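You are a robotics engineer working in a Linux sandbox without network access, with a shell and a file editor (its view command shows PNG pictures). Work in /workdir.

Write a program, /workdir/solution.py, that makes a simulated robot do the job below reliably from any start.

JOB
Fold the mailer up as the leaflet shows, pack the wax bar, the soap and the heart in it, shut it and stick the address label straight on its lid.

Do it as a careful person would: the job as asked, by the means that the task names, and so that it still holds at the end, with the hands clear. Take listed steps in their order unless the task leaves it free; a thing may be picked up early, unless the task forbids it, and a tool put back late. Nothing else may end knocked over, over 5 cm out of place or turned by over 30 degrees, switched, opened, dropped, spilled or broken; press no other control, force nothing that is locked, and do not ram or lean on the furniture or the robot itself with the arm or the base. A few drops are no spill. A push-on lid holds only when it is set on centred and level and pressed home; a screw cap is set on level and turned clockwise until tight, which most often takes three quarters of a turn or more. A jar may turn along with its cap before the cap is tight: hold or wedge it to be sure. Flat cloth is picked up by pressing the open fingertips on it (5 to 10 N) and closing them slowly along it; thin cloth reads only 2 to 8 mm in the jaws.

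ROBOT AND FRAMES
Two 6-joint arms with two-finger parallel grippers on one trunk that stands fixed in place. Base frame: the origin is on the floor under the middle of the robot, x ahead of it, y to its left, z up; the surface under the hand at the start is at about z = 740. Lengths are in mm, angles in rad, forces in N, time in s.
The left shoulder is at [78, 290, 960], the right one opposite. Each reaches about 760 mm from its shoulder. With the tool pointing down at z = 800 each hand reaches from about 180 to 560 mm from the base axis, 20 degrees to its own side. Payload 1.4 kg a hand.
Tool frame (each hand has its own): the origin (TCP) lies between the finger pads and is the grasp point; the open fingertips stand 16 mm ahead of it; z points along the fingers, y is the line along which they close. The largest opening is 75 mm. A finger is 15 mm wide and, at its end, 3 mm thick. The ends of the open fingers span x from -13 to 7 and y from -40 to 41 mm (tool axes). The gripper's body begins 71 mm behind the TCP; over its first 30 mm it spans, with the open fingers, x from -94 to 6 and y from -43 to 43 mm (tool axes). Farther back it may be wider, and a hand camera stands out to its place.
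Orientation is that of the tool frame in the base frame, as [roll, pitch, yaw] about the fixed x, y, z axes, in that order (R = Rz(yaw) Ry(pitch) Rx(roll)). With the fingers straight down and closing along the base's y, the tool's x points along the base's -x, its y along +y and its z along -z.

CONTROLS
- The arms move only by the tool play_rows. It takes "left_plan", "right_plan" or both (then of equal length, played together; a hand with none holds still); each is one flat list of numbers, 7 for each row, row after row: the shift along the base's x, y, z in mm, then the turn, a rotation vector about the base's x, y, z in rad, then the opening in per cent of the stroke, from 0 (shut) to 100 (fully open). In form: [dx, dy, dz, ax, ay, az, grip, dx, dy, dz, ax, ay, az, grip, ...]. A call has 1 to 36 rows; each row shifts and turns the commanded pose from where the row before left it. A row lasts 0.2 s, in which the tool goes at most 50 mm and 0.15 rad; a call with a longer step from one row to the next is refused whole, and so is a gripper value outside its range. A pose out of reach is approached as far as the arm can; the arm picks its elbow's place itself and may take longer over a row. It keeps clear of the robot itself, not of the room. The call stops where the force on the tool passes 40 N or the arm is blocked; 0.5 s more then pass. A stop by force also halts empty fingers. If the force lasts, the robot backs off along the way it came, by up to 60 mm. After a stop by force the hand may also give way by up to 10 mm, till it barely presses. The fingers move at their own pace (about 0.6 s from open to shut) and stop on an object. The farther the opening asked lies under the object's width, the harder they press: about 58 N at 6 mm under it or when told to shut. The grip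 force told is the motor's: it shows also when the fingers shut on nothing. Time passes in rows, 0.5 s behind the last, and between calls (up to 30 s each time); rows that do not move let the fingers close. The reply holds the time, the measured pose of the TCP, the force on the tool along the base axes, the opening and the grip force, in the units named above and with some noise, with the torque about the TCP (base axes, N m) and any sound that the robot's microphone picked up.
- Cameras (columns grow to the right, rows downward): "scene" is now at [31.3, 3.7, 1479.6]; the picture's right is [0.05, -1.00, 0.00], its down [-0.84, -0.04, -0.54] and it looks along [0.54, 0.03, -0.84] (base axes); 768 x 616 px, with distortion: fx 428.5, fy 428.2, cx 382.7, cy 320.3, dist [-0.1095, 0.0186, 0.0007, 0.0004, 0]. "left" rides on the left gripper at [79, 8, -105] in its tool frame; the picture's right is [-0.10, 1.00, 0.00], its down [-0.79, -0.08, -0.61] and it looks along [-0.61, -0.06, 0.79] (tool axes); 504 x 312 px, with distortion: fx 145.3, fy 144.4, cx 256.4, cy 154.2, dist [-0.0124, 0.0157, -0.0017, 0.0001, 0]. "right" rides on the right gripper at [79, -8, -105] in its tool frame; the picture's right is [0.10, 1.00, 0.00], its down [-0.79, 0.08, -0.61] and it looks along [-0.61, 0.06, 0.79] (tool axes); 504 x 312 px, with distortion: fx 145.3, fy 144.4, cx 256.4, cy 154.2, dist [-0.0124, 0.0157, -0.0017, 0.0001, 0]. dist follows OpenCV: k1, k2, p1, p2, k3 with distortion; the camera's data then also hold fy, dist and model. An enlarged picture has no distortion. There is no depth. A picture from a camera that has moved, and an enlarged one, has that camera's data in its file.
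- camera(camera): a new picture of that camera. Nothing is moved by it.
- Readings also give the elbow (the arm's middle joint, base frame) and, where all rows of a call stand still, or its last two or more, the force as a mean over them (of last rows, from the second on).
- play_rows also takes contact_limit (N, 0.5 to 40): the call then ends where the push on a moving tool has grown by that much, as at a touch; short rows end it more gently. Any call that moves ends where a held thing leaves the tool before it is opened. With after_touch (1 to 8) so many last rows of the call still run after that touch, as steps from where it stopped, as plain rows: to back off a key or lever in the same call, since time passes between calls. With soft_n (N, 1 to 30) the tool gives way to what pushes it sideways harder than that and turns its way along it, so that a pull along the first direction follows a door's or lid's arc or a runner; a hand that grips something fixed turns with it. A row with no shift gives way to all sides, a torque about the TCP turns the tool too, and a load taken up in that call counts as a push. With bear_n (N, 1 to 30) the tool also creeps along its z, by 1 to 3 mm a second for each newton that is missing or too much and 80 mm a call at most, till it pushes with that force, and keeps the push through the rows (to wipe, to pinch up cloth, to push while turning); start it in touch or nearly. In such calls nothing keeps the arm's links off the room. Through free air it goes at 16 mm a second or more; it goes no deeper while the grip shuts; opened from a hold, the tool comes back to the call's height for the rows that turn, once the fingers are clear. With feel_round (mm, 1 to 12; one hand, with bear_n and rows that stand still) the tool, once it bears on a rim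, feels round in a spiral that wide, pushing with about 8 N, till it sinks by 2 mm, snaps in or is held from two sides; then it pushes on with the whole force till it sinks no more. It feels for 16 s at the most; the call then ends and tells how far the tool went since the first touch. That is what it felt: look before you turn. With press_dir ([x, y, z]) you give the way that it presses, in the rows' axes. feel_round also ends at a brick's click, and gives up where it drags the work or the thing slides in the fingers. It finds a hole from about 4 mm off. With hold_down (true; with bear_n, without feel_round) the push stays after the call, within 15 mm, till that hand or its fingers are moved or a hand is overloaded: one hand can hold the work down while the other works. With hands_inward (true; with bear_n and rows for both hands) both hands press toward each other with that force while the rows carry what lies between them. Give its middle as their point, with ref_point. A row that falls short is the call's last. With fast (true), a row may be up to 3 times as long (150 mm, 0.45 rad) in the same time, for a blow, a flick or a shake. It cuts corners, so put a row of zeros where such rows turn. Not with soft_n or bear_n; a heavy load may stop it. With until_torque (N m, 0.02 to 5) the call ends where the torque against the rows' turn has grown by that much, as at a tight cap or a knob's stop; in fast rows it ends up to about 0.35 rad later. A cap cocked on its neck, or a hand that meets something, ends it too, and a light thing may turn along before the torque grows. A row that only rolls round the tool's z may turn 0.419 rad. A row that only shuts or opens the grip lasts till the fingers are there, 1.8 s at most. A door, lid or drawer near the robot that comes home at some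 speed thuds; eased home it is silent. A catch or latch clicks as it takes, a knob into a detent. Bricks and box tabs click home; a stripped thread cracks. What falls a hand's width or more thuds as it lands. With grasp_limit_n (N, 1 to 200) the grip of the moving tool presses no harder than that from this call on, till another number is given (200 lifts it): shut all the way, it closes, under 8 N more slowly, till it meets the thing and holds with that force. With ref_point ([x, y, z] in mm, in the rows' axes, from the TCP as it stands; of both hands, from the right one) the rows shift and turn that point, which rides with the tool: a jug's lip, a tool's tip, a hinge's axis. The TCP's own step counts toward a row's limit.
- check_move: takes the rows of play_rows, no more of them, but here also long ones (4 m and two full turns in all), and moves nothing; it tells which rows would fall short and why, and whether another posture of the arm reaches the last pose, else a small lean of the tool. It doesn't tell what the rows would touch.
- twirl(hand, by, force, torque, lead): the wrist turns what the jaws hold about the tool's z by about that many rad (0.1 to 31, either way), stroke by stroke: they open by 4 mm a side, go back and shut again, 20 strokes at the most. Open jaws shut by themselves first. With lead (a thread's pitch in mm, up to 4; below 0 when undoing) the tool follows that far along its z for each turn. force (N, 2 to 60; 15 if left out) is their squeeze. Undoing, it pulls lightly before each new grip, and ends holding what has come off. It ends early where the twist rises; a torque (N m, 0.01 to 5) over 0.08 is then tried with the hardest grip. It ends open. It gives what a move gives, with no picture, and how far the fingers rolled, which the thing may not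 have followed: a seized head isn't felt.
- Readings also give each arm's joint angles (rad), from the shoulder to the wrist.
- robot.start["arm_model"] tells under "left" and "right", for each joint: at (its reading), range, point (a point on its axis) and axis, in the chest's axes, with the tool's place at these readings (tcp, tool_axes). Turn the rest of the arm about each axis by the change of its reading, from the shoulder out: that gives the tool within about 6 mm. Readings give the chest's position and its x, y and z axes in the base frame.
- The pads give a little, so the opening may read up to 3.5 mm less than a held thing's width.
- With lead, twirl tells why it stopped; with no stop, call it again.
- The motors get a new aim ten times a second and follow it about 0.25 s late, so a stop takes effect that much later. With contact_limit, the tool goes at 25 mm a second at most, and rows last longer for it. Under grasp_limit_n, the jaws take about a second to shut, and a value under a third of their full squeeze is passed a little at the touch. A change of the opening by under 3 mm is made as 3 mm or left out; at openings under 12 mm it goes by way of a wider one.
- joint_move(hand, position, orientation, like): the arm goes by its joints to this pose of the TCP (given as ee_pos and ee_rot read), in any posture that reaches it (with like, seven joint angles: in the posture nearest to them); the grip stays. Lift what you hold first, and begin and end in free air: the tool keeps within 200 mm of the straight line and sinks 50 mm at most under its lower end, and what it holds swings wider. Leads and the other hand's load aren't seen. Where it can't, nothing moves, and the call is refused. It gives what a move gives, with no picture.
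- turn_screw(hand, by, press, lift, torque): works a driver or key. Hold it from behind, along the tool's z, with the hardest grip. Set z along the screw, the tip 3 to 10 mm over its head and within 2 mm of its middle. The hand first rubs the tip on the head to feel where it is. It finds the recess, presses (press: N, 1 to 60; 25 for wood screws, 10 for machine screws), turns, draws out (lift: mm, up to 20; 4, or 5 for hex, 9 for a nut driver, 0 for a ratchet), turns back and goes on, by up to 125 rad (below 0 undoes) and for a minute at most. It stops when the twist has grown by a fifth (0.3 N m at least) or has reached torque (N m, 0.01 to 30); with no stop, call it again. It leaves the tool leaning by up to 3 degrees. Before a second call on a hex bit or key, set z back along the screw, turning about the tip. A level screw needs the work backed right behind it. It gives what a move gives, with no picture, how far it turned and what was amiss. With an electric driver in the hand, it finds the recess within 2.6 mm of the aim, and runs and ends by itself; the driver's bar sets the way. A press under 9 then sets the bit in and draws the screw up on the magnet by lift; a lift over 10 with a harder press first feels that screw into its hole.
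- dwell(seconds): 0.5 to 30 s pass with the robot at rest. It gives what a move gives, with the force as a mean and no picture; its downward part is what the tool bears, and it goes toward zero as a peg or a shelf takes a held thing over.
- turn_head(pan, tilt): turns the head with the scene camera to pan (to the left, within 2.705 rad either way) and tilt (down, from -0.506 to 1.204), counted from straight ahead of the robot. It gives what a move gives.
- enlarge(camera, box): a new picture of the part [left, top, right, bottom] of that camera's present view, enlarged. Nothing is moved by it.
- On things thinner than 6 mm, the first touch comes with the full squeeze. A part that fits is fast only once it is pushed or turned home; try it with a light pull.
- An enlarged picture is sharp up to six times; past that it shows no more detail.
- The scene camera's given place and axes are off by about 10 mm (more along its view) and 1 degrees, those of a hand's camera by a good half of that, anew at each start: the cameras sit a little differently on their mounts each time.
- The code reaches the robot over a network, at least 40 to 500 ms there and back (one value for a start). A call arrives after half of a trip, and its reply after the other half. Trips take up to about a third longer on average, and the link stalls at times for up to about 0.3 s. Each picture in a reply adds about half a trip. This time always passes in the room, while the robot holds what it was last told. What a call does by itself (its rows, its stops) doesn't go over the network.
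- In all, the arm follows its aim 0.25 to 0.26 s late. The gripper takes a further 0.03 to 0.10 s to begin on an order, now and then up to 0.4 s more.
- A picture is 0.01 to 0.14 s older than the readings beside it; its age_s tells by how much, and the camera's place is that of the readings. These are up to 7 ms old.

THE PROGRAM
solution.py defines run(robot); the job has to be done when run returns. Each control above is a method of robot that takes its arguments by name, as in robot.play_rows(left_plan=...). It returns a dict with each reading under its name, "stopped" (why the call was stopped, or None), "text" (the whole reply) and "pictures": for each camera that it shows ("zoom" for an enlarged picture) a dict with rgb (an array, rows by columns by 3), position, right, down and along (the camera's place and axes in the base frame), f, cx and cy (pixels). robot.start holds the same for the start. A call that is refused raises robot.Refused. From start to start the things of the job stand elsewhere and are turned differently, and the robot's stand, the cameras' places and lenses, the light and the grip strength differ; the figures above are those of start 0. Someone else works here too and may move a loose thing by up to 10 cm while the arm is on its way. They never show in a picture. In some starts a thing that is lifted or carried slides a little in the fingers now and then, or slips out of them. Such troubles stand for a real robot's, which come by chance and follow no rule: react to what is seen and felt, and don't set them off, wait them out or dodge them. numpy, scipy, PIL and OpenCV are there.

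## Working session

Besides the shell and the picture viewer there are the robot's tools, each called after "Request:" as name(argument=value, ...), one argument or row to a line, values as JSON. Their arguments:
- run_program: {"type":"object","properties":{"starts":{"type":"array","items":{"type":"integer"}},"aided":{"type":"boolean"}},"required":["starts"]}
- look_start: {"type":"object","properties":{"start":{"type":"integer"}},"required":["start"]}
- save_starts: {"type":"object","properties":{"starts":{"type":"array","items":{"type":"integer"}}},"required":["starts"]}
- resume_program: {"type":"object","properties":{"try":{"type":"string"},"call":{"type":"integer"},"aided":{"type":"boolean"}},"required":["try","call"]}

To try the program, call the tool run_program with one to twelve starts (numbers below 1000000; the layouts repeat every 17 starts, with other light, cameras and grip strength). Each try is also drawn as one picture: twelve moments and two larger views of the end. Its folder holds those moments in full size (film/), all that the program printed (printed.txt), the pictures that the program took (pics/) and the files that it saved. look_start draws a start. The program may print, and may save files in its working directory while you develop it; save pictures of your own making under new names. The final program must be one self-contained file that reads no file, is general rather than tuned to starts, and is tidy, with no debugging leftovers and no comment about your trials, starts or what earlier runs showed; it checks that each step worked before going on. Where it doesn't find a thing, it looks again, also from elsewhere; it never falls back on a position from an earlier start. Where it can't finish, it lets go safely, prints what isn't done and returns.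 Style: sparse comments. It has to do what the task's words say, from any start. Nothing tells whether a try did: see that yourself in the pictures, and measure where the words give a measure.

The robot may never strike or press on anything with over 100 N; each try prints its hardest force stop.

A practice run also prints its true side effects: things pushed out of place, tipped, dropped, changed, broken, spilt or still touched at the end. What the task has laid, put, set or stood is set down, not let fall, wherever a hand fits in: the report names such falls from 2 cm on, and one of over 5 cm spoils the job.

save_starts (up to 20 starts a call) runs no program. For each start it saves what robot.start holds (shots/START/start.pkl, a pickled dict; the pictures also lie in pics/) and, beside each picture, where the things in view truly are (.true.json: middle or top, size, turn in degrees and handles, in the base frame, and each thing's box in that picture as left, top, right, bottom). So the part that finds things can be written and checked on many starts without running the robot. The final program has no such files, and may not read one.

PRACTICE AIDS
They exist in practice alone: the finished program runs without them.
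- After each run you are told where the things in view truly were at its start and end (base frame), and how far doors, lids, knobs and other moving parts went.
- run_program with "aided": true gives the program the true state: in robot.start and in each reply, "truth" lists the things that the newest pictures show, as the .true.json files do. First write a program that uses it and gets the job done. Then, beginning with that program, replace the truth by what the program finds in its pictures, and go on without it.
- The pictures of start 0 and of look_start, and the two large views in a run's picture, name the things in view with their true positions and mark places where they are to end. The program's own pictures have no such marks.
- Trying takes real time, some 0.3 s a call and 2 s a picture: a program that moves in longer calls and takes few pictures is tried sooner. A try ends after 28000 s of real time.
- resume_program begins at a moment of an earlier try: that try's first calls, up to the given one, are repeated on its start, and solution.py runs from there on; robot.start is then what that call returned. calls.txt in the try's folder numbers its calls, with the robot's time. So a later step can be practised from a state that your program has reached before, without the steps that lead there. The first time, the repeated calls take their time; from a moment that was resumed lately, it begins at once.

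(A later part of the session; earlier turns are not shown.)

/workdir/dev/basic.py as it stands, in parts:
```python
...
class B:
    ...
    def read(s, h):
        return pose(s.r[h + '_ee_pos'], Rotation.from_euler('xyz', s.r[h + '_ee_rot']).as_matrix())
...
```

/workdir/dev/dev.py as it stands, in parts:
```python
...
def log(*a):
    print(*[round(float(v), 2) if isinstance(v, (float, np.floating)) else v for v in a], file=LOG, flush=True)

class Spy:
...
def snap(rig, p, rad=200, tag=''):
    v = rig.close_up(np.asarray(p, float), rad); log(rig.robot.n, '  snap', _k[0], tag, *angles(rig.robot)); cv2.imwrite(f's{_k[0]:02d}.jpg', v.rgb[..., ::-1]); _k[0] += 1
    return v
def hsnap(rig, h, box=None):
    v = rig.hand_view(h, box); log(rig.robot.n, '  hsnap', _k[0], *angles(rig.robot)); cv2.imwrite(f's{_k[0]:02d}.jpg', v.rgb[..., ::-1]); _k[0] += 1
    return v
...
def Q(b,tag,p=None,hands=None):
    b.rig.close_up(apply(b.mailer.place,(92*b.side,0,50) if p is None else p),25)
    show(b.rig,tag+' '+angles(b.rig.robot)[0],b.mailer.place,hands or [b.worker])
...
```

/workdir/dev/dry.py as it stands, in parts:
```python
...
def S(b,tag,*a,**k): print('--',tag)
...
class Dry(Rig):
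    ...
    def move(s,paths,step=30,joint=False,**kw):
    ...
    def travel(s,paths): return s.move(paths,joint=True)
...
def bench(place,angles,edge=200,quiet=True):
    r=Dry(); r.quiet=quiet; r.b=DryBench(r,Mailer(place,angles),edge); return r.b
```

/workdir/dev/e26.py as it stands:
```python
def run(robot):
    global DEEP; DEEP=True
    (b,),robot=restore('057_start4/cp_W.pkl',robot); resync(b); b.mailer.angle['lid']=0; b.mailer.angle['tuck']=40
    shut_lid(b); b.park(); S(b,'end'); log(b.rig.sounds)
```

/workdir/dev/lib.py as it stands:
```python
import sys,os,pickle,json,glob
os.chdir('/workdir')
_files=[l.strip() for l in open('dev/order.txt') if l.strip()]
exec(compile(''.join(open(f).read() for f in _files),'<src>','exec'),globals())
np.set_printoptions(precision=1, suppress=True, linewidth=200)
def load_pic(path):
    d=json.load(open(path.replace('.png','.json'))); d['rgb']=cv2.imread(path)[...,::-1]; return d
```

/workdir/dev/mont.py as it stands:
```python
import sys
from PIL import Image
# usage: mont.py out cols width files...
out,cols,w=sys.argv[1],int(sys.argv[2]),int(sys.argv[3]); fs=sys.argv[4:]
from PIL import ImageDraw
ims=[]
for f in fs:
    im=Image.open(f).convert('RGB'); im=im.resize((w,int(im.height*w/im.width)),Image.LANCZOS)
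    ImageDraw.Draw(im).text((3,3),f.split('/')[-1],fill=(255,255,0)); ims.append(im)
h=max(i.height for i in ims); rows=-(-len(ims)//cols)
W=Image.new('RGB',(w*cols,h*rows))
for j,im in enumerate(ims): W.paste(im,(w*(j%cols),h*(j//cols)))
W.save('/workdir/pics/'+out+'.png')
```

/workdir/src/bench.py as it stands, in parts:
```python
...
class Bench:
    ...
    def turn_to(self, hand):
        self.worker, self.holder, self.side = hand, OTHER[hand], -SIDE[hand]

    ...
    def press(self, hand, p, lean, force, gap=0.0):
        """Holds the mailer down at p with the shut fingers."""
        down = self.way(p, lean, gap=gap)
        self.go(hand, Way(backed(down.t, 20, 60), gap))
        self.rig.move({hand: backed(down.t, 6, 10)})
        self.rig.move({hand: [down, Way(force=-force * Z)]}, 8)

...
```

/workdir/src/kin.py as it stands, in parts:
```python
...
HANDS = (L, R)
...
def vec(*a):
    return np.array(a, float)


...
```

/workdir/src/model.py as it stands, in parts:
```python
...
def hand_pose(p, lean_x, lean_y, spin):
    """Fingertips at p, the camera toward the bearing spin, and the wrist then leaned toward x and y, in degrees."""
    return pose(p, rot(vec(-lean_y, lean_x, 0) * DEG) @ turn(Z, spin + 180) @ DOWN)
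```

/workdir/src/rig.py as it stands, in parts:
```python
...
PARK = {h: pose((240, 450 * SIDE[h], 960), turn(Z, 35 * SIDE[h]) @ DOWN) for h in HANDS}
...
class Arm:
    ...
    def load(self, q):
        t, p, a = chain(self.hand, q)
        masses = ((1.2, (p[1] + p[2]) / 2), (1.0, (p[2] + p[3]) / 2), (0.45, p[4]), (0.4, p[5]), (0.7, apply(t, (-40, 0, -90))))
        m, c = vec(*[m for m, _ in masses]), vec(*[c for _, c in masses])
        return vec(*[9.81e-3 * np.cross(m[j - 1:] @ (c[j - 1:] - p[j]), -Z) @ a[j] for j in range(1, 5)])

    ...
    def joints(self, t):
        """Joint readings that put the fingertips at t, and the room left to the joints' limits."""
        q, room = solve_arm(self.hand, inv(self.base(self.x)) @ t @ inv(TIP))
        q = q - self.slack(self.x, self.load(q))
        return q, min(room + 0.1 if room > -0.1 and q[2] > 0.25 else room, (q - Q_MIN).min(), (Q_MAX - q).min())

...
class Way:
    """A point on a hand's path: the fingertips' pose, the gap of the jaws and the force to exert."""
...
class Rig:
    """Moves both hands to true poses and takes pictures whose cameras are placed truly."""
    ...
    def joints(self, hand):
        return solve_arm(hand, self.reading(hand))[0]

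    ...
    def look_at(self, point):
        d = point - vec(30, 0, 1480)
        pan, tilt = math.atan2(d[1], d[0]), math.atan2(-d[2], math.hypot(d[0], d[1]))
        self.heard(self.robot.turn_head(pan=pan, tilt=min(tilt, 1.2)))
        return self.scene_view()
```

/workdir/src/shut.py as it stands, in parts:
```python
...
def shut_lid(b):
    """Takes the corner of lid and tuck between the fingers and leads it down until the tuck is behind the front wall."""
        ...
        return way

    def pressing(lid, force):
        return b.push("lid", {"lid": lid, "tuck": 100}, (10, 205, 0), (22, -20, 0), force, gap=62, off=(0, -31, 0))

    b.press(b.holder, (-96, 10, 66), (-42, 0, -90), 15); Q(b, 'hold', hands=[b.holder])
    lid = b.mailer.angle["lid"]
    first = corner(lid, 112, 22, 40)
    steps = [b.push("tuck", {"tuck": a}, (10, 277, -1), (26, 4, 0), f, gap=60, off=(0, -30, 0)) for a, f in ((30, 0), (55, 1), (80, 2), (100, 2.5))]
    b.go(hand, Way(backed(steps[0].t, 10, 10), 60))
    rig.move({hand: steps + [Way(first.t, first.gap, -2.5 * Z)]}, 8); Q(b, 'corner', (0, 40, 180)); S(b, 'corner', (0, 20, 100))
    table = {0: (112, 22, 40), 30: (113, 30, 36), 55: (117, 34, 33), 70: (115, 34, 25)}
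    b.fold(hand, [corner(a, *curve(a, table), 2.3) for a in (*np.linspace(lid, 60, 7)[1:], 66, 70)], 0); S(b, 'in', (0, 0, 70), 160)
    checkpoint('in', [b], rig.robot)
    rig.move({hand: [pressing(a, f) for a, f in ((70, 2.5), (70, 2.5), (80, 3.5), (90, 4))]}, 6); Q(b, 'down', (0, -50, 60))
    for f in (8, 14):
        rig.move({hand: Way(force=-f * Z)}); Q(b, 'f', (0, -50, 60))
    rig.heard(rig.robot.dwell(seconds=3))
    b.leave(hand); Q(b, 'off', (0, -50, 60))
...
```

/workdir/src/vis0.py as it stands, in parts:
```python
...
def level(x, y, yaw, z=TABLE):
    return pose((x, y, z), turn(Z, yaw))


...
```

```bash
cd /workdir && for f in e9 e13 e14 e15 e18 e20 e21 e23 e24; do echo "#### $f"; cat dev/$f.py; done; cat dev/dry.py dev/d1.py dev/b.sh dev/l.sh; cat runs/058_start4/log.txt
```

```text
#### e9
def run(robot):
    robot=Spy(robot); rig=Rig(robot)
    rig.travel({h:Way(PARK[h],0) for h in HANDS})
    v=rig.look_at(vec(450,0,740)); edge=find_table_edge(v)
    blank,sc=find_flat_blank([v],OUTLINE)
    v=rig.close_up(apply(blank,(0,60,0)),340); r=locate_camera(v,blank,OUTLINE,(30,20,12,8,5,3,3))
    rig.scene_fix=inv(v.given)@v.pose; rig.scene.pose=v.pose; log(edge,sc,len(r[0]),r[3],brief(Mailer(blank)))
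    for h in HANDS:
        e=calibrate_arm(rig,h,blank); log(h,e)
    m=slide_flat(rig,Mailer(blank),level(max(390,edge+140),-10,0),edge); log(brief(m))
    snap(rig,m.place[:3,3],330)
    checkpoint('A',[rig,m,edge],robot)
#### e13
def run(robot):
    (rig,m,edge),robot=restore('021_start4/cp_A.pkl',robot)
    B=m.place
    def H(p,o,f=(0,0,0),gap=0,off=(0,0,0)): return Way(B@hand_pose(vec(*p),*o)@pose(-vec(*off)),gap,B[:3,:3]@vec(*f))
    ho=(-1,-48,179)
    def S(tag): show(rig,tag,B); snap(rig,apply(B,(0,100,80)),220)
    rig.travel({R:[H((-25,-60,90),ho),H((-25,-25,25),ho)]})
    rig.move({R:[H((-25,-25,2),ho),H((-25,-25,2),ho,(0,0,-15))]},8)
    t0,F,press=-20,3,2
    def K(p,t,f=(0,0,0),lx=0): return H(p,(lx,t,180),f,0,(0,-2,0))
    def W(a,t,r=293,F=F,lx=0):
        p=apply(Mailer(np.eye(4),{'back':a,'lid':a,'tuck':.25*a}).poses()['tuck'],(-30,r,0)); u=unit(vec(-30,59,0)-p)
        return K(p,t,F*u+0.1*a*vec(0,u[2],-u[1]),lx)
    rig.travel({L:[K((-30,303,60),t0),K((-30,302,20),t0)]})
    rig.move({L:[K((-30,301,0),t0),K((-30,301,0),t0,(0,0,-2))]},8)
    rig.move({L:[K((-30,294,0),t0,(0,-1,-2)),K((-30,294,0),t0,(0,-F-1,-2)),K((-30,294,0),t0,(0,-F,-0.5)),K((-30,294,0),-5,(0,-F,-0.5)),W(0.5,5),W(1.5,20),W(2.5,56),W(4,62,275,1)]},4); S('rolled')
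    rig.move({L:[W(8,62,275,0,lx=-20),H((-30,255,80),(-33,65,183))]},8); S('under')
    for p,o in (((-30,226,91),(-32,72,185)),((-30,181,87),(-28,72,185)),((-30,135,87),(-24,71,180)),((-30,102,80),(-15,57,180)),((-30,73,68),(-10,45,180)),((-30,53,57),(0,30,180)),((-30,30,48),(0,10,180))):
        rig.move({L:H(p,o)},10); S(str(p))
    rig.move({L:[H((-30,53,57),(0,30,180)),H((-30,90,60),(-10,45,180))]},10); S('off')
    checkpoint('B1',[rig,m,edge],robot)
#### e14
def run(robot):
    (rig,m,edge),robot=restore('032_start4/cp_B1.pkl',robot)
    B=m.place
    def H(p,o,f=(0,0,0),gap=0,off=(0,0,0)): return Way(B@hand_pose(vec(*p),*o)@pose(-vec(*off)),gap,B[:3,:3]@vec(*f))
    def S(tag): show(rig,tag,B,[L]); snap(rig,apply(B,(0,60,80)),200); log(robot.t,[(t['name'][7:],t['now']) for t in robot.truth if t.get('now')],angles(robot)[1])
    def P(a,r=45,F=0): return H((-30,59+r*math.cos(a*DEG)+3*math.sin(a*DEG),1.35+r*math.sin(a*DEG)-3*math.cos(a*DEG)),(0,max(135-a,5),180),F*vec(0,-math.sin(a*DEG),math.cos(a*DEG)))
    off=H((-30,120,50),(-10,55,180))
    rig.move({R:H((-25,-25,2),(-1,-48,179),(0,0,-20))})
    rig.move({L:[P(b,F=2) for b in (70,85,100,112,125)]+[P(138,F=12)]},12); robot.dwell(seconds=4); S(138)
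    rig.move({L:[P(b) for b in range(130,70,-15)]+[off]},12); S('rest')
    rig.move({L:[H((-30,200,120),(-10,45,180)),H((-30,200,270),(-20,20,180))]},30)
    checkpoint('B2',[rig,m,edge],robot)
    def Q(a,r=215): return H((-30,59+r*math.cos(a*DEG)-3*math.sin(a*DEG),1.35+r*math.sin(a*DEG)+3*math.cos(a*DEG)),(-20,0,180))
    rig.move({L:[Q(92,260),Q(92)]},30)
    for a in (65,50,35,20):
        rig.move({L:[Q(b) for b in (*range(85,a,-15),a)]},25); robot.dwell(seconds=8); S(a)
        rig.move({L:[Q(b) for b in (*range(a+15,92,15),92)]},25); S('rest')
#### e15
def run(robot):
    global DEEP; DEEP=True
    (rig,m,edge),robot=restore('035_start4/cp_B2.pkl',robot)
    b=Bench(rig,m.bent({'back':78}),edge); recentre(b)
    b.leave(R); b.park()
    b.look(('back',40,100),('lid',-10,20),('tuck',-10,20))
    raise_front(b)
    checkpoint('F',[b],robot)
#### e18
def run(robot):
    global DEEP; DEEP=True
    (b,),robot=restore('044_start4/cp_F.pkl',robot); b.turn_to(R); b.mailer.angle['front']=79.5
    hold_front(b); S(b,'held')
    b.carry(L,level(400,45,-90)); b.rig.move({L:Way(force=-8*Z)}); b.look(('front',70,100),('back',60,90))
    checkpoint('B',[b],robot)
    fold_ears(b)
    checkpoint('E1',[b],robot)
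#### e20
def run(robot):
    global DEEP
    (b,),robot=restore('045_start4/cp_E1.pkl',robot); rig=b.rig
    b.leave(L,30,40,gap=36); b.park(L); b.look(('front',70,100),('back',55,90))
    b.turn_to(L); hold_front(b); b.rig.move({R:Way(force=-8*Z)}); b.look(('front',70,100))
    fold_ears(b); b.carry(R,level(400,0,-90)); b.leave(R,30,40,gap=36);  b.look(('front',70,100),('back',55,90))
    checkpoint('E2',[b],robot)
    hold_front(b,-20); b.look(('front',70,100)); DEEP=True
    raise_side(b); b.leave(R,30,40,gap=36); b.park(); b.look(('outer',20,90),('top',0,90),('inner',0,90),('front',70,100),('back',55,90))
    checkpoint('S0',[b],robot)
    press_ears(b); roll_side(b)
    checkpoint('S1',[b],robot)
#### e21
def run(robot):
    global DEEP
    (b,),robot=restore('048_start4/cp_S0.pkl',robot); rig=b.rig; DEEP=True
    b.mailer=b.mailer.bent({'left outer':45,'left top':25,'left inner':25})
    b.look(('outer',20,90),('top+inner',0,70))
    press_ears(b); roll_side(b)
    b.leave(R); b.park(); b.mailer=b.mailer.bent({'left outer':90,'left top':90,'left inner':90,'left front ear':90,'left back ear':90}); b.look(('front',70,100),('back',55,100))
    checkpoint('S1',[b],robot); log(rig.sounds)
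#### e23
def job(b):
    b.turn_to(R); hold_front(b,-20); b.carry(L,level(400,150,-90)); b.rig.move({L:Way(force=-8*Z)}); b.look()
    raise_side(b); b.park(R); b.carry(L,level(400,60,-90)); b.rig.move({L:Way(force=-10*Z)}); b.look(('outer',20,90),('top+inner',0,70))
    checkpoint('S2',[b],b.rig.robot)
    roll_side(b); b.leave(L,30,40,gap=36); b.park(L); seat_side(b); b.park(R); b.look(('front',70,100),('back',55,100))
    checkpoint('S3',[b],b.rig.robot)
def run(robot):
    (b,),robot=restore('053_start4/cp_S1.pkl',robot); job(b); log(b.rig.sounds)
#### e24
def job(b):
    b.turn_to(R); hold_front(b,-45); b.carry(L,level(435,95,-90)); b.rig.move({L:Way(force=-10*Z)}); b.look(('lid',-10,10))
    fold_tuck(b); b.park(R); b.carry(L,level(390,50,-90)); b.rig.move({L:Way(force=-10*Z)}); b.look(('lid',-10,30),('tuck',10,100))
    checkpoint('T',[b],b.rig.robot)
    fold_wing(b); b.park(R); b.look(('lid',-20,30),('wing',40,120))
    b.leave(L,30,40,gap=36); b.park(L); b.turn_to(L); hold_front(b,-45); b.carry(R,level(380,-45,-90)); b.rig.move({R:Way(force=-10*Z)}); b.look(('lid',-20,30))
    fold_wing(b); b.park(L); b.carry(R,level(365,70,-90)); b.leave(R,30,40,gap=36); b.park(R); b.look(('lid',-20,30),('tuck',10,100),('wing',40,120),('right wing',40,120))
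    checkpoint('W',[b],b.rig.robot)
def run(robot):
    global DEEP; DEEP=True
    (b,),robot=restore('054_start4/cp_S3.pkl',robot); resync(b); job(b); log(b.rig.sounds)
exec(open('/workdir/dev/lib.py').read())
def log(*a): print(*a)
def show(*a): pass
def checkpoint(*a): pass
def S(b,tag,*a,**k): print('--',tag)
P=Q=S
REST={'front':79,'back':78,'front ear':98,'back ear':98,'wing':90,'tuck':80,'lid':0,'outer':51,'top':26,'inner':29}
class FakeRobot:
    def __getattr__(s,k): return lambda **kw: {'text':'','stopped':None}
class Dry(Rig):
    quiet=True
    def __init__(s):
        s.robot=FakeRobot(); s.arm={h:Arm(h) for h in HANDS}; s.way={h:Way(PARK[h],0) for h in HANDS}; s.ang={}; s.sounds=''; s.rel=None
    def at(s,h): return s.way[h].t
    def width(s,h): return max(s.way[h].gap,2.5)
    def force(s,h): return s.way[h].force
    def heard(s,r): pass
    def settle(s,*a,**k): pass
    def check(s,ways,ang,moving):
        m=s.b.mailer.bent(ang); poses=m.poses(); out={}
        sh={h:Shape(s.arm[h],w.t,w.gap) for h,w in ways.items()}; cmd={}
        for h,w in ways.items():
            q,_=s.arm[h].joints(w.t); cmd[h]=Shape(s.arm[h],s.arm[h].tip(q+s.arm[h].lever(q)@w.force/s.GAIN),w.gap) if w.force.any() else sh[h]
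        for h,w in ways.items():
            k=h[0].upper()
            if not s.carrying:
              for n in PANELS:
                d=apply(poses[n],PANELS[n].dots); r=np.min([np.linalg.norm(d-apply(w.t,(0,j*w.gap/2,0)),axis=1) for j in (1,-1)],0); ok=(r>14)&(r<330)
                if ok.any(): out[k+':'+n]=(sh[h].distance(d[ok])-1.35-np.minimum(8,0.1*r[ok]-1)).min()
            if h in moving:
                bl=sh[h].balls()[:-7]
                out[k+' room']=min(sh[h].room,cmd[h].room+.08)*100-12; out[k+' table']=sh[h].off_table()-8; out[k+' trunk']=cmd[h].off_trunk()-12
                out[k+' feeder']=(np.maximum(bl[:,1]+270,bl[:,2]-820)-bl[:,3]).min()-8; out[k+' leaflet']=(680+0.2*(bl[:,2]-740)-bl[:,0]-bl[:,3]).min()-10
        out['apart']=min(sh[L].apart(sh[R]),cmd[L].apart(cmd[R]))-15
        return out
    carrying=False
    def move(s,paths,step=30,joint=False,**kw):
        paths={h:p if isinstance(p,list) else [p] for h,p in paths.items() if p is not None}
        for i,(here,there) in enumerate(s.legs(paths)):
            a0=s.ang; a1=dict(a0)
            for p in paths.values(): a1|=getattr(p[min(i,len(p)-1)],'angles',{})
            worst={}
            for u in ((.25,.5,.75,1) if joint else (.5,1)):
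                ways=dict(s.way)
                for h,w in there.items():
                    t=blend(here[h].t,w.t,u)
                    if joint: qa,qb=(s.arm[h].joints(x.t)[0] for x in (here[h],w)); t=s.arm[h].tip(qa+(qb-qa)*u)
                    ways[h]=Way(t,w.gap,w.force)
                for k,v in s.check(ways,{n:a0.get(n,s.b.mailer.angle[n])*(1-u)+a*u for n,a in a1.items()},there).items(): worst[k]=min(worst.get(k,99),v)
            s.ang=a1; s.way|=there
            bad=sorted((v,k) for k,v in worst.items() if v<0)
            if bad or not s.quiet:
                print(' '.join(f"{h[0].upper()}{np.round(apply(inv(s.b.mailer.place),w.t[:3,3])).astype(int)} q{np.round(np.degrees(s.arm[h].joints(w.t)[0])).astype(int)}" for h,w in there.items()),'J' if joint else '',', '.join(f'{k} {v:.0f}' for v,k in bad[:5]))
        return True
    def travel(s,paths): return s.move(paths,joint=True)
class DryBench(Bench):
    def push(s,part,angles,*a,**k):
        w=super().push(part,angles,*a,**k); w.angles={s.name(n):v for n,v in angles.items()}; return w
    def fold(s,hand,ways,hold=0): s.rig.move({hand:ways}); return 0
    def look(s,*cr,**k):
        s.mailer=s.mailer.bent({s.name(n):REST[n.replace('left ','').replace('right ','')] for c in cr for n in c[0].split('+')}); s.rig.ang={}; return s.mailer.angle
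    def carry(s,*a,**k):
        s.rig.carrying=True; r=super().carry(*a,**k); s.rig.carrying=False; return r
def bench(place,angles,edge=200,quiet=True):
    r=Dry(); r.quiet=quiet; r.b=DryBench(r,Mailer(place,angles),edge); return r.b
exec(open('/workdir/dev/dry.py').read())
REST.update(tuck=50,wing=90)
A={'back':89,'front':89}|{h+' '+n:90 for h in HANDS for n in ('front ear','back ear','outer','top','inner')}
b=bench(level(402,66,-90),A,quiet=len(sys.argv)<2); rig=b.rig
exec(open('/workdir/dev/e24.py').read()); job(b)
#!/bin/bash
cd /workdir; cat $(cat dev/order.txt) dev/dev.py "$@" > solution.py; python3 -m py_compile solution.py
#!/bin/bash
# last run: log + montage of snaps.  l.sh cols width [glob]
cd /workdir; d=$(ls -d runs/* | tail -1); echo $d; sed -E "s/ [LR](frontE|backE|outer|top|inner)=90.0//g; s/'//g" $d/log.txt | cut -c1-230; ls $d/s*.jpg >/dev/null 2>&1 && python3 dev/mont.py a ${1:-4} ${2:-400} $d/${3:-s*}.jpg
resync left 0.97 1.1
resync right 3.3 2.02
look 0.65 [366.3 67.1 -90.1] front=89.2 back=88.8 lid=1.0 tuck=30.0 LfrontE=90.0 LbackE=90.0 Lwing=84.3 Louter=90.0 Ltop=90.0 Linner=90.0 RfrontE=90.0 RbackE=90.0 Rwing=87.3 Router=90.0 Rtop=90.0 Rinner=90.0 Llid wing=85 Ltop=81 Louter=90 Linner=98 tuck flap=39 front=90 @=(376, 70, 741, -90, 0)
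501 hold Rtop=94 Router=90 Rinner=86 Rlid wing=86 back=89 @=(376, 70, 742, -90, 0) R[94.   6.5 66.2] e[-2.  -3.5  0.2] f[  0.9   0.5 -14.9] g0.0
504 corner tuck flap=137 lid=-6 @=(376, 70, 741, -90, 0) L[-11.8  31.8 170.9] e[ -1.8 -12.3   9.1] f[ 0.8  1.1 -5.5] g40.4
504 corner L[-11.8  31.8 170.9] e[ -1.8 -12.3   9.1] f[ 0.8  1.1 -5.5] g40.4 R[94.2  7.  66.4] e[-1.8 -3.   0.4] f[  0.7   0.5 -15.1] g0.0
505   snap 1  
507 fold lid=2 L[-13.1   5.4 154.7] e[ -3.1 -22.9  -1.7] f[-0.1  0.8 -2.4] g40.4
509 fold tuck flap=143 L[-11.9   5.1 146.4] e[-1.9 -8.7 -2.1] f[ 0.3  0.6 -2.7] g40.4
511 fold tuck flap=137 lid=0 L[-12.3  -3.2 134.2] e[-2.3 -4.2 -4.2] f[ 0.3  1.  -1.9] g40.5
513 fold tuck flap=117 L[-13.7 -13.8 120.4] e[-3.7 -4.1 -6.3] f[ 0.3  0.6 -0.8] g37.4
515 fold tuck flap=81 @=(376, 70, 742, -90, 0) L[-12.7 -18.2 108.3] e[-2.7  0.1 -5.2] f[-0.1 -0.3  0.3] g37.5
517 fold  L[-12.5 -24.4  96. ] e[-2.5  0.7 -4.5] f[-0.3 -0.3  0.8] g37.5
519 fold LfrontE=90 L[-11.  -26.1  90.9] e[-1.   2.5 -2.1] f[-0.2 -0.1  0.3] g34.5
521 fold  L[-12.2 -30.   83.7] e[-2.2  0.6 -4.1] f[-0.5 -0.4  1.1] g34.5
521 in L[-12.2 -30.   83.7] e[-2.2  0.6 -4.1] f[-0.5 -0.4  1.1] g34.5 R[94.3  6.8 66.5] e[-1.7 -3.2  0.5] f[  0.6   0.5 -15.2] g0.0
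522   snap 2  RfrontE=90
CHECKPOINT in call 522 t 851.5
524 down  L[-22.7 -69.6  42. ] e[-14.7 -17.8 -15. ] f[-0.2  0.1  0.4] g62.4
526 f  L[-34.8 -82.4  31.1] e[-26.9 -30.6 -26. ] f[-0.6 -0.8  1.6] g62.4
528 f front=88 @=(376, 70, 741, -90, 0) L[-36.5 -84.4  27.3] e[-28.5 -32.5 -29.8] f[-1.6 -2.6 -0.7] g62.5
531 off @=(376, 70, 742, -90, 0) L[-42.4 -88.1 106.5] e[0.1 0.6 0.6] f[ 0.1  0.2 -0.4] g62.4
go left 2 0.0
534 end L[-384.3 -128.3  218.9] e[-1.7 -1.1 -1.1] f[0.2 0.2 0.8] g0.0 R[ 516.4 -124.8  222.3] e[-0.8  0.6  2.3] f[ 0.  -0.  -1.6] g0.0
535   snap 3  @=(376, 70, 741, -90, 0)
heard: click, clickheard: click, click
```

```bash
cd /workdir && python3 dev/mont.py a 4 400 runs/058_start4/s0*.jpg && ls runs/058_start4 runs/057_start4 | head -60; ls start0 start0/pics
```

```text
runs/057_start4:
calls.txt
cp_T.pkl
cp_W.pkl
film
film.png
log.txt
pics
printed.txt
s00.jpg
s01.jpg
s02.jpg
s03.jpg
s04.jpg
s05.jpg
s06.jpg
s07.jpg
s08.jpg
solution.py

runs/058_start4:
calls.txt
cp_in.pkl
film
film.png
log.txt
pics
printed.txt
s00.jpg
s01.jpg
s02.jpg
s03.jpg
solution.py
start0:
pics

start0/pics:
000_left.json
000_left.png
000_right.json
000_right.png
000_scene.json
000_scene.png
```

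View /workdir/pics/a.png

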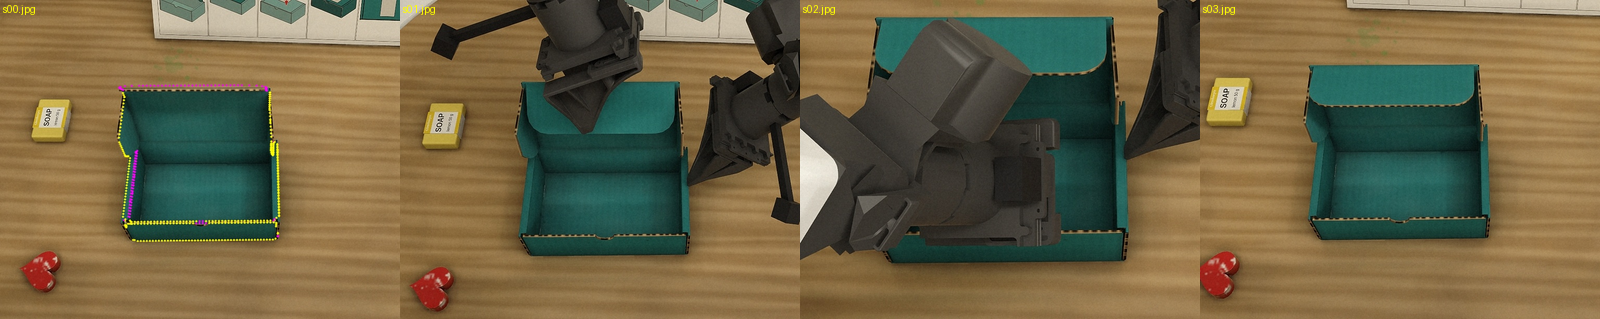

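```bash
cd /workdir && python3 - <<'E'
s=open('src/shut.py').read()
s=s.replace('f, gap=60, off=(0, -30, 0)) for a, f','f, gap=60, off=(0, 30, 0)) for a, f')
s=s.replace("""    rig.move({hand: steps + [Way(first.t, first.gap, -2.5 * Z)]}, 8); Q""","""    rig.move({hand: steps}, 8); Q(b, 'tuck', (0, 40, 180)); S(b, 'tuck', (0, 20, 100))
    rig.move({hand: [Way(first.t, first.gap, -2.5 * Z)]}, 8); Q""")
open('src/shut.py','w').write(s)
E
cat > dev/d2.py <<'E'
exec(open('/workdir/dev/dry.py').read())
A={'back':89,'front':89,'tuck':40}|{h+' '+n:90 for h in HANDS for n in ('front ear','back ear','outer','top','inner','wing')}
b=bench(level(366,67,-90),A,quiet=len(sys.argv)<2); rig=b.rig; b.turn_to(L)
shut_lid(b)
E
cat dev/lib.py; python3 dev/d2.py v; dev/b.sh dev/e26.py
```

```text
import sys,os,pickle,json,glob
os.chdir('/workdir')
_files=[l.strip() for l in open('dev/order.txt') if l.strip()]
exec(compile(''.join(open(f).read() for f in _files),'<src>','exec'),globals())
np.set_printoptions(precision=1, suppress=True, linewidth=200)
def load_pic(path):
    d=json.load(open(path.replace('.png','.json'))); d['rgb']=cv2.imread(path)[...,::-1]; return d
R[109  10 141] q[ 21  26 104  32  51  27] J 
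R[100  10  80] q[ 22  33 108  20  51  28]  
R[96 10 66] q[ 22  35 109  17  51  29]  
R[96 10 66] q[ 22  35 109  17  51  29]  
-- hold
L[-14  75 232] q[ 24  36  55  81  64 -64] J L room -1
L[-10  75 213] q[ 25  35  60  76  65 -63]  
L[-10  61 203] q[ 26  32  69  71  65 -62]  
L[-10  53 187] q[ 26  30  75  66  65 -62]  
L[-10  52 173] q[ 26  30  79  63  65 -62]  
-- tuck
-- tuck
L[-10  44 162] q[ 27  39  67  76  64 -61]  
-- corner
-- corner
L[-10  28 156] q[ 29  30  82  64  67 -59]  
L[-10  13 148] q[ 31  23  94  53  70 -57]  
L[-10   1 138] q[ 33  17 105  43  73 -55]  
L[-10 -10 126] q[ 37  11 117  31  78 -53]  
L[-10 -19 113] q[ 40   6 127  18  84 -52]  
L[-10 -25 100] q[ 43   5 134   9  88 -51]  
L[-10 -29  93] q[ 44   5 137   6  89 -51]  
L[-10 -31  88] q[ 44   6 138   4  90 -50]  
-- in
L[ -8 -46  85] q[ 45   6 137   7  89 -44]  
L[ -8 -46  85] q[ 45   6 137   7  89 -44]  
L[ -8 -50  71] q[ 46   7 139   3  89 -44]  
L[ -8 -52  57] q[ 46  10 141  -1  89 -44]  
-- down
L[ -8 -52  57] q[ 46  10 141  -1  89 -44]  
-- f
L[ -8 -52  57] q[ 46  10 141  -1  89 -44]  
-- f
L[ -8 -52  57] q[ 46  10 141  -1  89 -44]  
L[ -8 -52  57] q[ 46  10 141  -1  89 -44]  
L[-12 -56  67] q[ 46   7 141   2  89 -44]  
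L[-15 -59  74] q[ 46   5 142   4  89 -44]  
L[-15 -59 134] q[ 46  -4 134  20  89 -44]  
-- off
R[96 10 66] q[ 22  35 109  17  51  29]  
R[96 10 66] q[ 22  35 109  17  51  29]  
R[104  10  75] q[ 21  34 109  19  51  28]  
R[109  10  81] q[ 21  33 109  21  51  27]  
R[109  10 141] q[ 21  26 104  32  51  27]  
```

Request:
resume_program(
  try="runs/057_start4",
  call=494,
  aided=true,
)

```text
start 4: the program ran to its end; ended at 874 s after 44 calls; force stops 0; side effects: none; picture: runs/059_start4/film.png
truly, at the start (base frame, mm): mailer middle [386.0, -65.0, 741.0], turned -15.0 degrees; wax bar middle [228.0, 450.0, 748.0], turned -87.0 degrees; mailer inside top [387.0, -61.0, 743.0], turned -15.0 degrees; soap middle [506.0, 306.0, 748.0], turned 0.0 degrees; heart middle [272.0, 283.0, 748.0], turned 176.0 degrees; address label middle [385.0, -379.0, 815.0], turned -63.0 degrees; mailer front wall middle [364.0, -153.0, 741.0], turned to 0.0 degrees (shut 90.0, open 0.0); mailer left lid wing middle [325.0, 137.0, 741.0], turned to 0.0 degrees (shut 90.0, open 0.0); mailer left front ear middle [247.0, -121.0, 741.0], turned to -0.0 degrees (shut 90.0, open 0.0); mailer left outer wall middle [261.0, -33.0, 741.0], turned to -0.0 degrees (shut 90.0, open 0.0); mailer tuck flap middle [453.0, 191.0, 741.0], turned to -0.0 degrees (shut 90.0, open 0.0); mailer left wall top middle [227.0, -24.0, 741.0], turned to 0.0 degrees (shut 90.0, open 0.0); mailer lid middle [431.0, 109.0, 741.0], turned to -0.0 degrees (shut 90.0, open 0.0); mailer back wall middle [409.0, 23.0, 741.0], turned to -0.0 degrees (shut 90.0, open 0.0); mailer left inner wall middle [194.0, -15.0, 741.0], turned to 0.0 degrees (shut 90.0, open 0.0); mailer left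 back ear middle [291.0, 52.0, 741.0], turned to 0.0 degrees (shut 90.0, open 0.0)
truly, at the end (base frame, mm): mailer middle [376.0, 71.0, 741.0], turned -88.0 degrees; wax bar middle [228.0, 450.0, 748.0], turned -87.0 degrees; mailer inside top [380.0, 71.0, 743.0], turned -88.0 degrees; soap middle [506.0, 306.0, 748.0], turned 0.0 degrees; heart middle [272.0, 283.0, 748.0], turned 176.0 degrees; address label middle [385.0, -379.0, 815.0], turned -63.0 degrees; label feeder middle [422.0, -361.0, 777.0], turned -63.0 degrees; mailer left wall top middle [372.0, 166.0, 805.0], turned to 80.7 degrees (shut 90.0, open 0.0); mailer left front ear middle [339.0, 164.0, 772.0], turned to 89.5 degrees (shut 90.0, open 0.0); mailer left outer wall middle [372.0, 169.0, 773.0], turned to 89.6 degrees (shut 90.0, open 0.0); mailer left inner wall middle [372.0, 162.0, 775.0], turned to 98.5 degrees (shut 90.0, open 0.0); mailer left lid wing middle [373.0, 158.0, 779.0], turned to 89.1 degrees (shut 90.0, open 0.0); mailer lid middle [376.0, 71.0, 802.0], turned to 91.2 degrees (shut 90.0, open 0.0); mailer front wall middle [317.0, 68.0, 773.0], turned to 89.2 degrees (shut 90.0, open 0.0); mailer tuck flap middle [320.0, 68.0, 772.0], turned to 88.4 degrees (shut 90.0, open 0.0)
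truly, parts that move: mailer front wall turns from 90 (shut) to 0 (open) degrees: 0 at the start, 0 to 89.8 on the way, 89.2 at the end; mailer left lid wing turns from 90 (shut) to 0 (open) degrees: 0 at the start, 0 to 89.1 on the way, 89.1 at the end; mailer left front ear turns from 90 (shut) to 0 (open) degrees: -0 at the start, -0 to 89.5 on the way, 89.5 at the end; mailer left outer wall turns from 90 (shut) to 0 (open) degrees: -0 at the start, -0 to 89.6 on the way, 89.6 at the end; mailer tuck flap turns from 90 (shut) to 0 (open) degrees: -0 at the start, -0 to 118.3 on the way, 88.4 at the end; mailer left wall top turns from 90 (shut) to 0 (open) degrees: 0 at the start, 0 to 80.8 on the way, 80.7 at the end; mailer lid turns from 90 (shut) to 0 (open) degrees: -0 at the start, -1.3 to 91.2 on the way, 91.2 at the end; mailer back wall turns from 90 (shut) to 0 (open) degrees: -0 at the start, -0 to 91.2 on the way, 91.1 at the end
```

```bash
cd /workdir && dev/l.sh 5 330
```

```text
runs/059_start4
resync left 0.97 1.1
resync right 3.3 2.02
look 0.65 [366.3 67.1 -90.1] front=89.2 back=88.8 lid=1.0 tuck=30.0 Lwing=84.3 Rwing=87.3 Llid wing=85 Ltop=81 Louter=90 Linner=98 tuck flap=39 front=90 @=(376, 70, 741, -90, 0)
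501 hold Router=90 Rinner=86 Rtop=93 Rlid wing=86 back=89 LfrontE=90 R[137.  -19.3   1.8] e[ 41.  -29.3 -64.2] f[2.8 0.8 1.9] g0.0
504 tuck tuck flap=92 lid=5 L[-10.7  46.3 177.1] e[-1.1 -6.3  3.7] f[ 0.6  1.4 -4.2] g59.8
504 tuck L[-10.7  46.3 177.1] e[-1.1 -6.3  3.7] f[ 0.6  1.4 -4.2] g59.8 R[137.2 -19.4   2.1] e[ 41.2 -29.4 -63.9] f[2.5 0.7 1.8] g0.0
505   snap 1  
507 corner tuck flap=101 lid=7 L[-10.7  32.5 167.5] e[ -0.7 -11.7   5.8] f[ 0.3  1.3 -4.4] g39.8
507 corner L[-10.7  32.5 167.5] e[ -0.7 -11.7   5.8] f[ 0.3  1.3 -4.4] g39.8 R[137.3 -19.5   2. ] e[ 41.3 -29.5 -64. ] f[2.4 0.8 1.8] g0.0
508   snap 2  
510 fold lid=16 back=91 L[-10.8  11.9 158.1] e[ -0.8 -16.4   1.7] f[-0.2  0.2 -3.7] g39.9
512 fold tuck flap=104 lid=23 L[-11.3   1.8 150.6] e[ -1.3 -12.    2.1] f[ 0.5  1.1 -4.7] g39.1
514 fold tuck flap=108 lid=31 L[-11.3  -7.8 140.1] e[-1.3 -8.8  1.6] f[ 0.3  1.6 -4.9] g39.1
516 fold tuck flap=114 lid=40 Llid wing=88 Rlid wing=88 @=(378, 70, 741, -89, 0) L[-11.  -13.2 127.5] e[-1.  -3.5  0.8] f[ 0.4  1.9 -4.4] g38.7
518 fold tuck flap=116 lid=48 @=(383, 69, 741, -89, 0) L[-10.7 -15.4 115.8] e[-0.7  2.9  2.3] f[ 0.4  1.7 -4. ] g37.9
520 fold tuck flap=118 lid=56 @=(386, 68, 741, -89, 0) L[ -9.6 -18.2 105.8] e[0.4 6.9 5.2] f[ 0.8  1.5 -4.5] g34.6
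522 fold tuck flap=115 lid=63 @=(387, 69, 741, -89, 0) L[ -9.1 -22.   97. ] e[0.9 6.6 4. ] f[-0.2 -0.1 -3.1] g34.8
524 fold tuck flap=113 lid=67 L[ -9.2 -24.6  91.4] e[0.8 6.  3.6] f[-0.4 -0.2 -3. ] g34.8
524 in L[ -9.2 -24.6  91.4] e[0.8 6.  3.6] f[-0.4 -0.2 -3. ] g34.8 R[137.8 -19.5   2. ] e[ 41.8 -29.5 -64. ] f[2.2 0.7 1.7] g0.0
525   snap 3  RfrontE=90
CHECKPOINT in call 525 t 851.1
527 down tuck flap=88 lid=91 @=(376, 71, 741, -88, 0) L[-10.6 -51.8  55.5] e[-2.6 -0.  -1.5] f[ 0.1 -0.8 -3. ] g61.9
529 f  L[-11.2 -50.8  55. ] e[-3.2  1.1 -2. ] f[-0.3 -1.4 -6. ] g61.9
531 f  L[ -9.6 -51.5  55. ] e[-1.6  0.3 -2. ] f[ -0.5  -1.6 -11.9] g62.2
534 off  L[-18.8 -57.4 132.3] e[-1.6  0.5 -0.2] f[ 0.2 -0.   0. ] g61.8
go left 2 0.0
537 end L[-382.2 -126.5  219.2] e[ 0.3  0.8 -0.8] f[0.1 0.  0.5] g0.0 R[ 518.1 -125.6  222.8] e[ 0.8 -0.4  2.7] f[-0.   0.  -1.9] g0.0
538   snap 4  
heard: click, clickheard: click, click
```

View /workdir/pics/a.png

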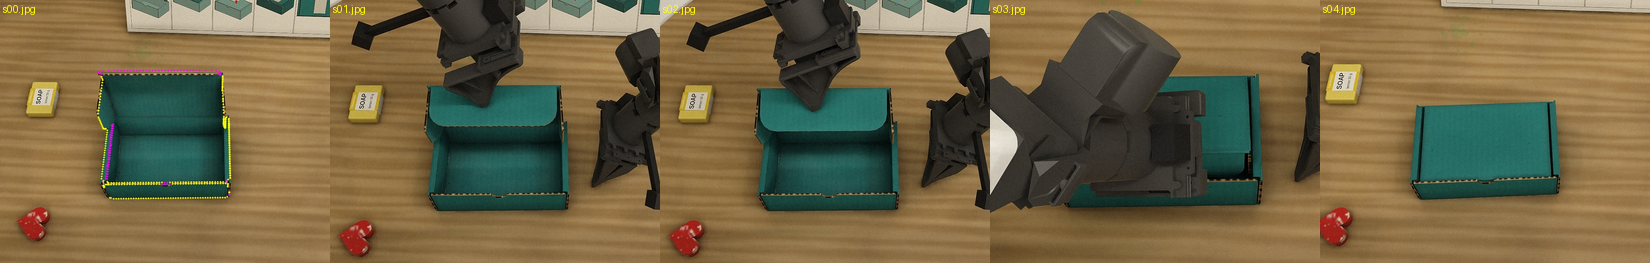

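```bash
cd /workdir
python3 - <<'E'
import json,glob
for s in range(17):
    f=sorted(glob.glob(f'shots/{s}/pics/*.true.json'))
    seen={}
    for g in f:
        d=json.load(open(g))
        for t in (d if isinstance(d,list) else d.get('things',d)):
            if 'label' in t['name']: seen[t['name']]=t
    if s==0: print(seen)
    print(s,[(k,v.get('centre',v.get('middle')),v.get('yaw')) for k,v in seen.items()])
E
cat dev/true_poses.json | head -c 1500; ls runs | head -20; ls runs/001*/pics | head -30
```

```text
{'address label': {'name': 'address label', 'centre': [460.0, -385.0, 815.0], 'size': [64.0, 84.0, 0.0], 'yaw': -90.0, 'tilt': 0, 'foot_top_z': [814.0, 816.0], 'box': [579, 301, 622, 341]}, 'label feeder': {'name': 'label feeder', 'centre': [501.0, -385.0, 777.0], 'size': [120.0, 118.0, 75.0], 'yaw': -90.0, 'tilt': 0, 'foot_top_z': [740.0, 815.0], 'box': [549, 278, 631, 345]}}
0 [('address label', [460.0, -385.0, 815.0], -90.0), ('label feeder', [501.0, -385.0, 777.0], -90.0)]
1 [('address label', [445.0, -344.0, 815.0], -123.0)]
2 [('address label', [305.0, -453.0, 815.0], -78.0)]
3 [('address label', [513.0, -461.0, 815.0], -53.0)]
4 [('address label', [385.0, -379.0, 815.0], -63.0)]
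5 [('address label', [353.0, -499.0, 815.0], -85.0), ('label feeder', [394.0, -495.0, 777.0], -85.0)]
6 [('address label', [503.0, -386.0, 815.0], -93.0), ('label feeder', [544.0, -389.0, 777.0], -93.0)]
7 [('address label', [440.0, -376.0, 815.0], -116.0)]
8 [('address label', [312.0, -362.0, 815.0], -90.0)]
9 [('address label', [577.0, -362.0, 815.0], -81.0)]
10 [('address label', [437.0, -408.0, 815.0], -79.0), ('label feeder', [477.0, -400.0, 777.0], -79.0)]
11 [('address label', [353.0, -448.0, 815.0], -78.0)]
12 [('address label', [386.0, -350.0, 815.0], -126.0)]
13 [('address label', [563.0, -370.0, 815.0], -72.0)]
14 [('address label', [600.0, -397.0, 815.0], -56.0), ('label feeder', [635.0, -374.0, 777.0], -56.0)]
15 [('address label', [412.0, -370.0, 815.0], -126.0)]
16 [('address label', [459.0, -469.0, 815.0], -84.0)]
[[478.93057603282836, -118.10148002099488, -10.212783688396238], [442.1915728510627, -37.26522911640314, 146.7198975477637], [340.55950391418486, -151.30786937851468, -111.05632851782435], [431.1715269113135, -84.85495886698196, -134.49954105711942], [386.4426020436225, -65.14198509741436, -14.514586730149365], [487.98245880848884, -162.85675920759257, -130.94695975719483], [510.5606200731839, -164.7558413320802, -27.78009132170342], [342.31197530324704, -127.56709897039899, -85.49878081408943], [425.2061655133718, 111.83896547288623, 169.02173339524236], [395.6824835275936, -48.50597556796085, -77.88361827843818], [455.6236697129448, -145.85459848929338, 41.828114326458014], [441.9638598844988, -164.32355431093052, -46.307407732629], [422.83592697521283, 71.36204851080849, -115.62274377251359], [370.3073053750133, -95.90640536784298, -71.24048259958309], [510.09090679275596, -172.04450036779315, 26.141106320550147], [478.2700518210113, -88.90952506611774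, -35.321308331516896], [440.22214381136007, -239.75686045753835, 31.617175060391755]]002_start9
003_start9
004_start14
005_start15
005_start9
006_start9
007_start9
008_start9
009_start9
010_start9
011_start9
012_start9
013_start9
014_start9
015_start9
016_start9
017_start9
018_start0
018_start4
019_start14ls: cannot access 'runs/001*/pics': No such file or directory
```

```bash
cd /workdir && cat > dev/e27.py <<'E'
def run(robot):
    robot=Spy(robot); rig=Rig(robot); data={}
    rig.travel({h:Way(PARK[h],0) for h in HANDS})
    def store(k,v): data[k]=dict(rgb=v.rgb,f=v.f,c=v.c,dist=v.dist,given=v.given,truth=robot.truth)
    store('mid',rig.look_at(vec(450,0,740)))
    store('right',rig.look_at(vec(450,-330,740)))
    lab=[t for t in robot.truth if t['name']=='address label'][0]; log(lab)
    store('label',snap(rig,vec(*lab['centre']),110))
    c=vec(*lab['centre']); T=level(c[0],c[1],lab['yaw'],815)
    for p,o in (((0,-90,40),(0,-40,-90)),((-110,-40,30),(-40,-20,180))):
        t=T@hand_pose(vec(*p),*o); log(rig.arm[R].joints(t))
        if rig.arm[R].joints(t)[1]>0: rig.travel({R:Way(t,60)}); hsnap(rig,R,[150,60,360,190])
    store('left',rig.look_at(vec(450,300,740))); snap(rig,vec(420,300,740),260)
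    rig.look_at(vec(700,0,740)); snap(rig,vec(830,-130,860),110)
    pickle.dump(data,open('data.pkl','wb'))
E
dev/b.sh dev/e27.py
```

```text
(no output)
```

Request:
run_program(
  starts=[6],
  aided=true,
)

```text
start 6: the program ran to its end; ended at 21 s after 16 calls; force stops 0; side effects: none; picture: runs/060_start6/film.png
truly, at the start (base frame, mm): mailer middle [511.0, -165.0, 741.0], turned -28.0 degrees; wax bar middle [430.0, 254.0, 748.0], turned -119.0 degrees; mailer inside top [512.0, -161.0, 743.0], turned -28.0 degrees; soap middle [452.0, 426.0, 748.0], turned 150.0 degrees; heart middle [585.0, 244.0, 748.0], turned 115.0 degrees; address label middle [503.0, -386.0, 815.0], turned -93.0 degrees; label feeder middle [544.0, -389.0, 777.0], turned -93.0 degrees; mailer left front ear middle [362.0, -187.0, 741.0], turned to -0.0 degrees (shut 90.0, open 0.0); mailer front wall middle [469.0, -245.0, 741.0], turned to 0.0 degrees (shut 90.0, open 0.0); mailer left lid wing middle [497.0, 46.0, 741.0], turned to 0.0 degrees (shut 90.0, open 0.0); mailer left inner wall middle [334.0, -72.0, 741.0], turned to 0.0 degrees (shut 90.0, open 0.0); mailer left back ear middle [445.0, -29.0, 741.0], turned to 0.0 degrees (shut 90.0, open 0.0); mailer left wall top middle [365.0, -88.0, 741.0], turned to 0.0 degrees (shut 90.0, open 0.0); mailer left outer wall middle [396.0, -104.0, 741.0], turned to -0.0 degrees (shut 90.0, open 0.0); mailer right front ear middle [576.0, -300.0, 741.0], turned to -0.0 degrees (shut 90.0, open 0.0); mailer lid middle [594.0, -6.0, 741.0], turned to -0.0 degrees (shut 90.0, open 0.0)
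truly, at the end (base frame, mm): mailer middle [511.0, -165.0, 741.0], turned -28.0 degrees; wax bar middle [430.0, 254.0, 748.0], turned -119.0 degrees; mailer inside top [512.0, -161.0, 743.0], turned -28.0 degrees; soap middle [452.0, 426.0, 748.0], turned 150.0 degrees; heart middle [585.0, 244.0, 748.0], turned 115.0 degrees; address label middle [503.0, -386.0, 815.0], turned -93.0 degrees; mailer front wall middle [469.0, -245.0, 741.0], turned to 0.0 degrees (shut 90.0, open 0.0); mailer right front ear middle [576.0, -300.0, 741.0], turned to -0.0 degrees (shut 90.0, open 0.0); mailer left front ear middle [362.0, -187.0, 741.0], turned to -0.0 degrees (shut 90.0, open 0.0); label feeder middle [544.0, -389.0, 777.0], turned -93.0 degrees; mailer right outer wall middle [626.0, -225.0, 741.0], turned to -0.0 degrees (shut 90.0, open 0.0); mailer left outer wall middle [396.0, -104.0, 741.0], turned to -0.0 degrees (shut 90.0, open 0.0); mailer right wall top middle [657.0, -241.0, 741.0], turned to 0.0 degrees (shut 90.0, open 0.0); mailer left wall top middle [365.0, -88.0, 741.0], turned to 0.0 degrees (shut 90.0, open 0.0); mailer back wall middle [553.0, -84.0, 741.0], turned to -0.0 degrees (shut 90.0, open 0.0); mailer right inner wall middle [687.0, -257.0, 741.0], turned to 0.0 degrees (shut 90.0, open 0.0)
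truly, parts that move: mailer left front ear turns from 90 (shut) to 0 (open) degrees: -0 at the start, -0 to -0 on the way, -0 at the end; mailer front wall turns from 90 (shut) to 0 (open) degrees: 0 at the start, 0 to 0 on the way, 0 at the end; mailer left lid wing turns from 90 (shut) to 0 (open) degrees: 0 at the start, 0 to 0 on the way, 0 at the end; mailer left inner wall turns from 90 (shut) to 0 (open) degrees: 0 at the start, 0 to 0 on the way, 0 at the end; mailer left back ear turns from 90 (shut) to 0 (open) degrees: 0 at the start, 0 to 0 on the way, 0 at the end; mailer left wall top turns from 90 (shut) to 0 (open) degrees: 0 at the start, 0 to 0 on the way, 0 at the end; mailer left outer wall turns from 90 (shut) to 0 (open) degrees: -0 at the start, -0 to -0 on the way, -0 at the end; mailer right front ear turns from 90 (shut) to 0 (open) degrees: -0 at the start, -0 to -0 on the way, -0 at the end
```

```bash
cd /workdir && dev/l.sh 3 600
```

```text
runs/060_start6
{name: address label, centre: [503.0, -386.0, 815.0], size: [64.0, 84.0, 0.0], yaw: -93.0, tilt: 0, foot_top_z: [814.0, 816.0]}
6   snap 0  @=(511, -165, 741, -28, 0)
(array([-0.3,  0. ,  2.4,  0. ,  1.4, -0.2]), np.float64(0.6563744959269324))
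8   hsnap 1 
(array([0.3, 0.5, 1.8, 0.7, 2.4, 1.9]), np.float64(0.1749504479087418))
10   hsnap 2 
13   snap 3  
16   snap 4  
```

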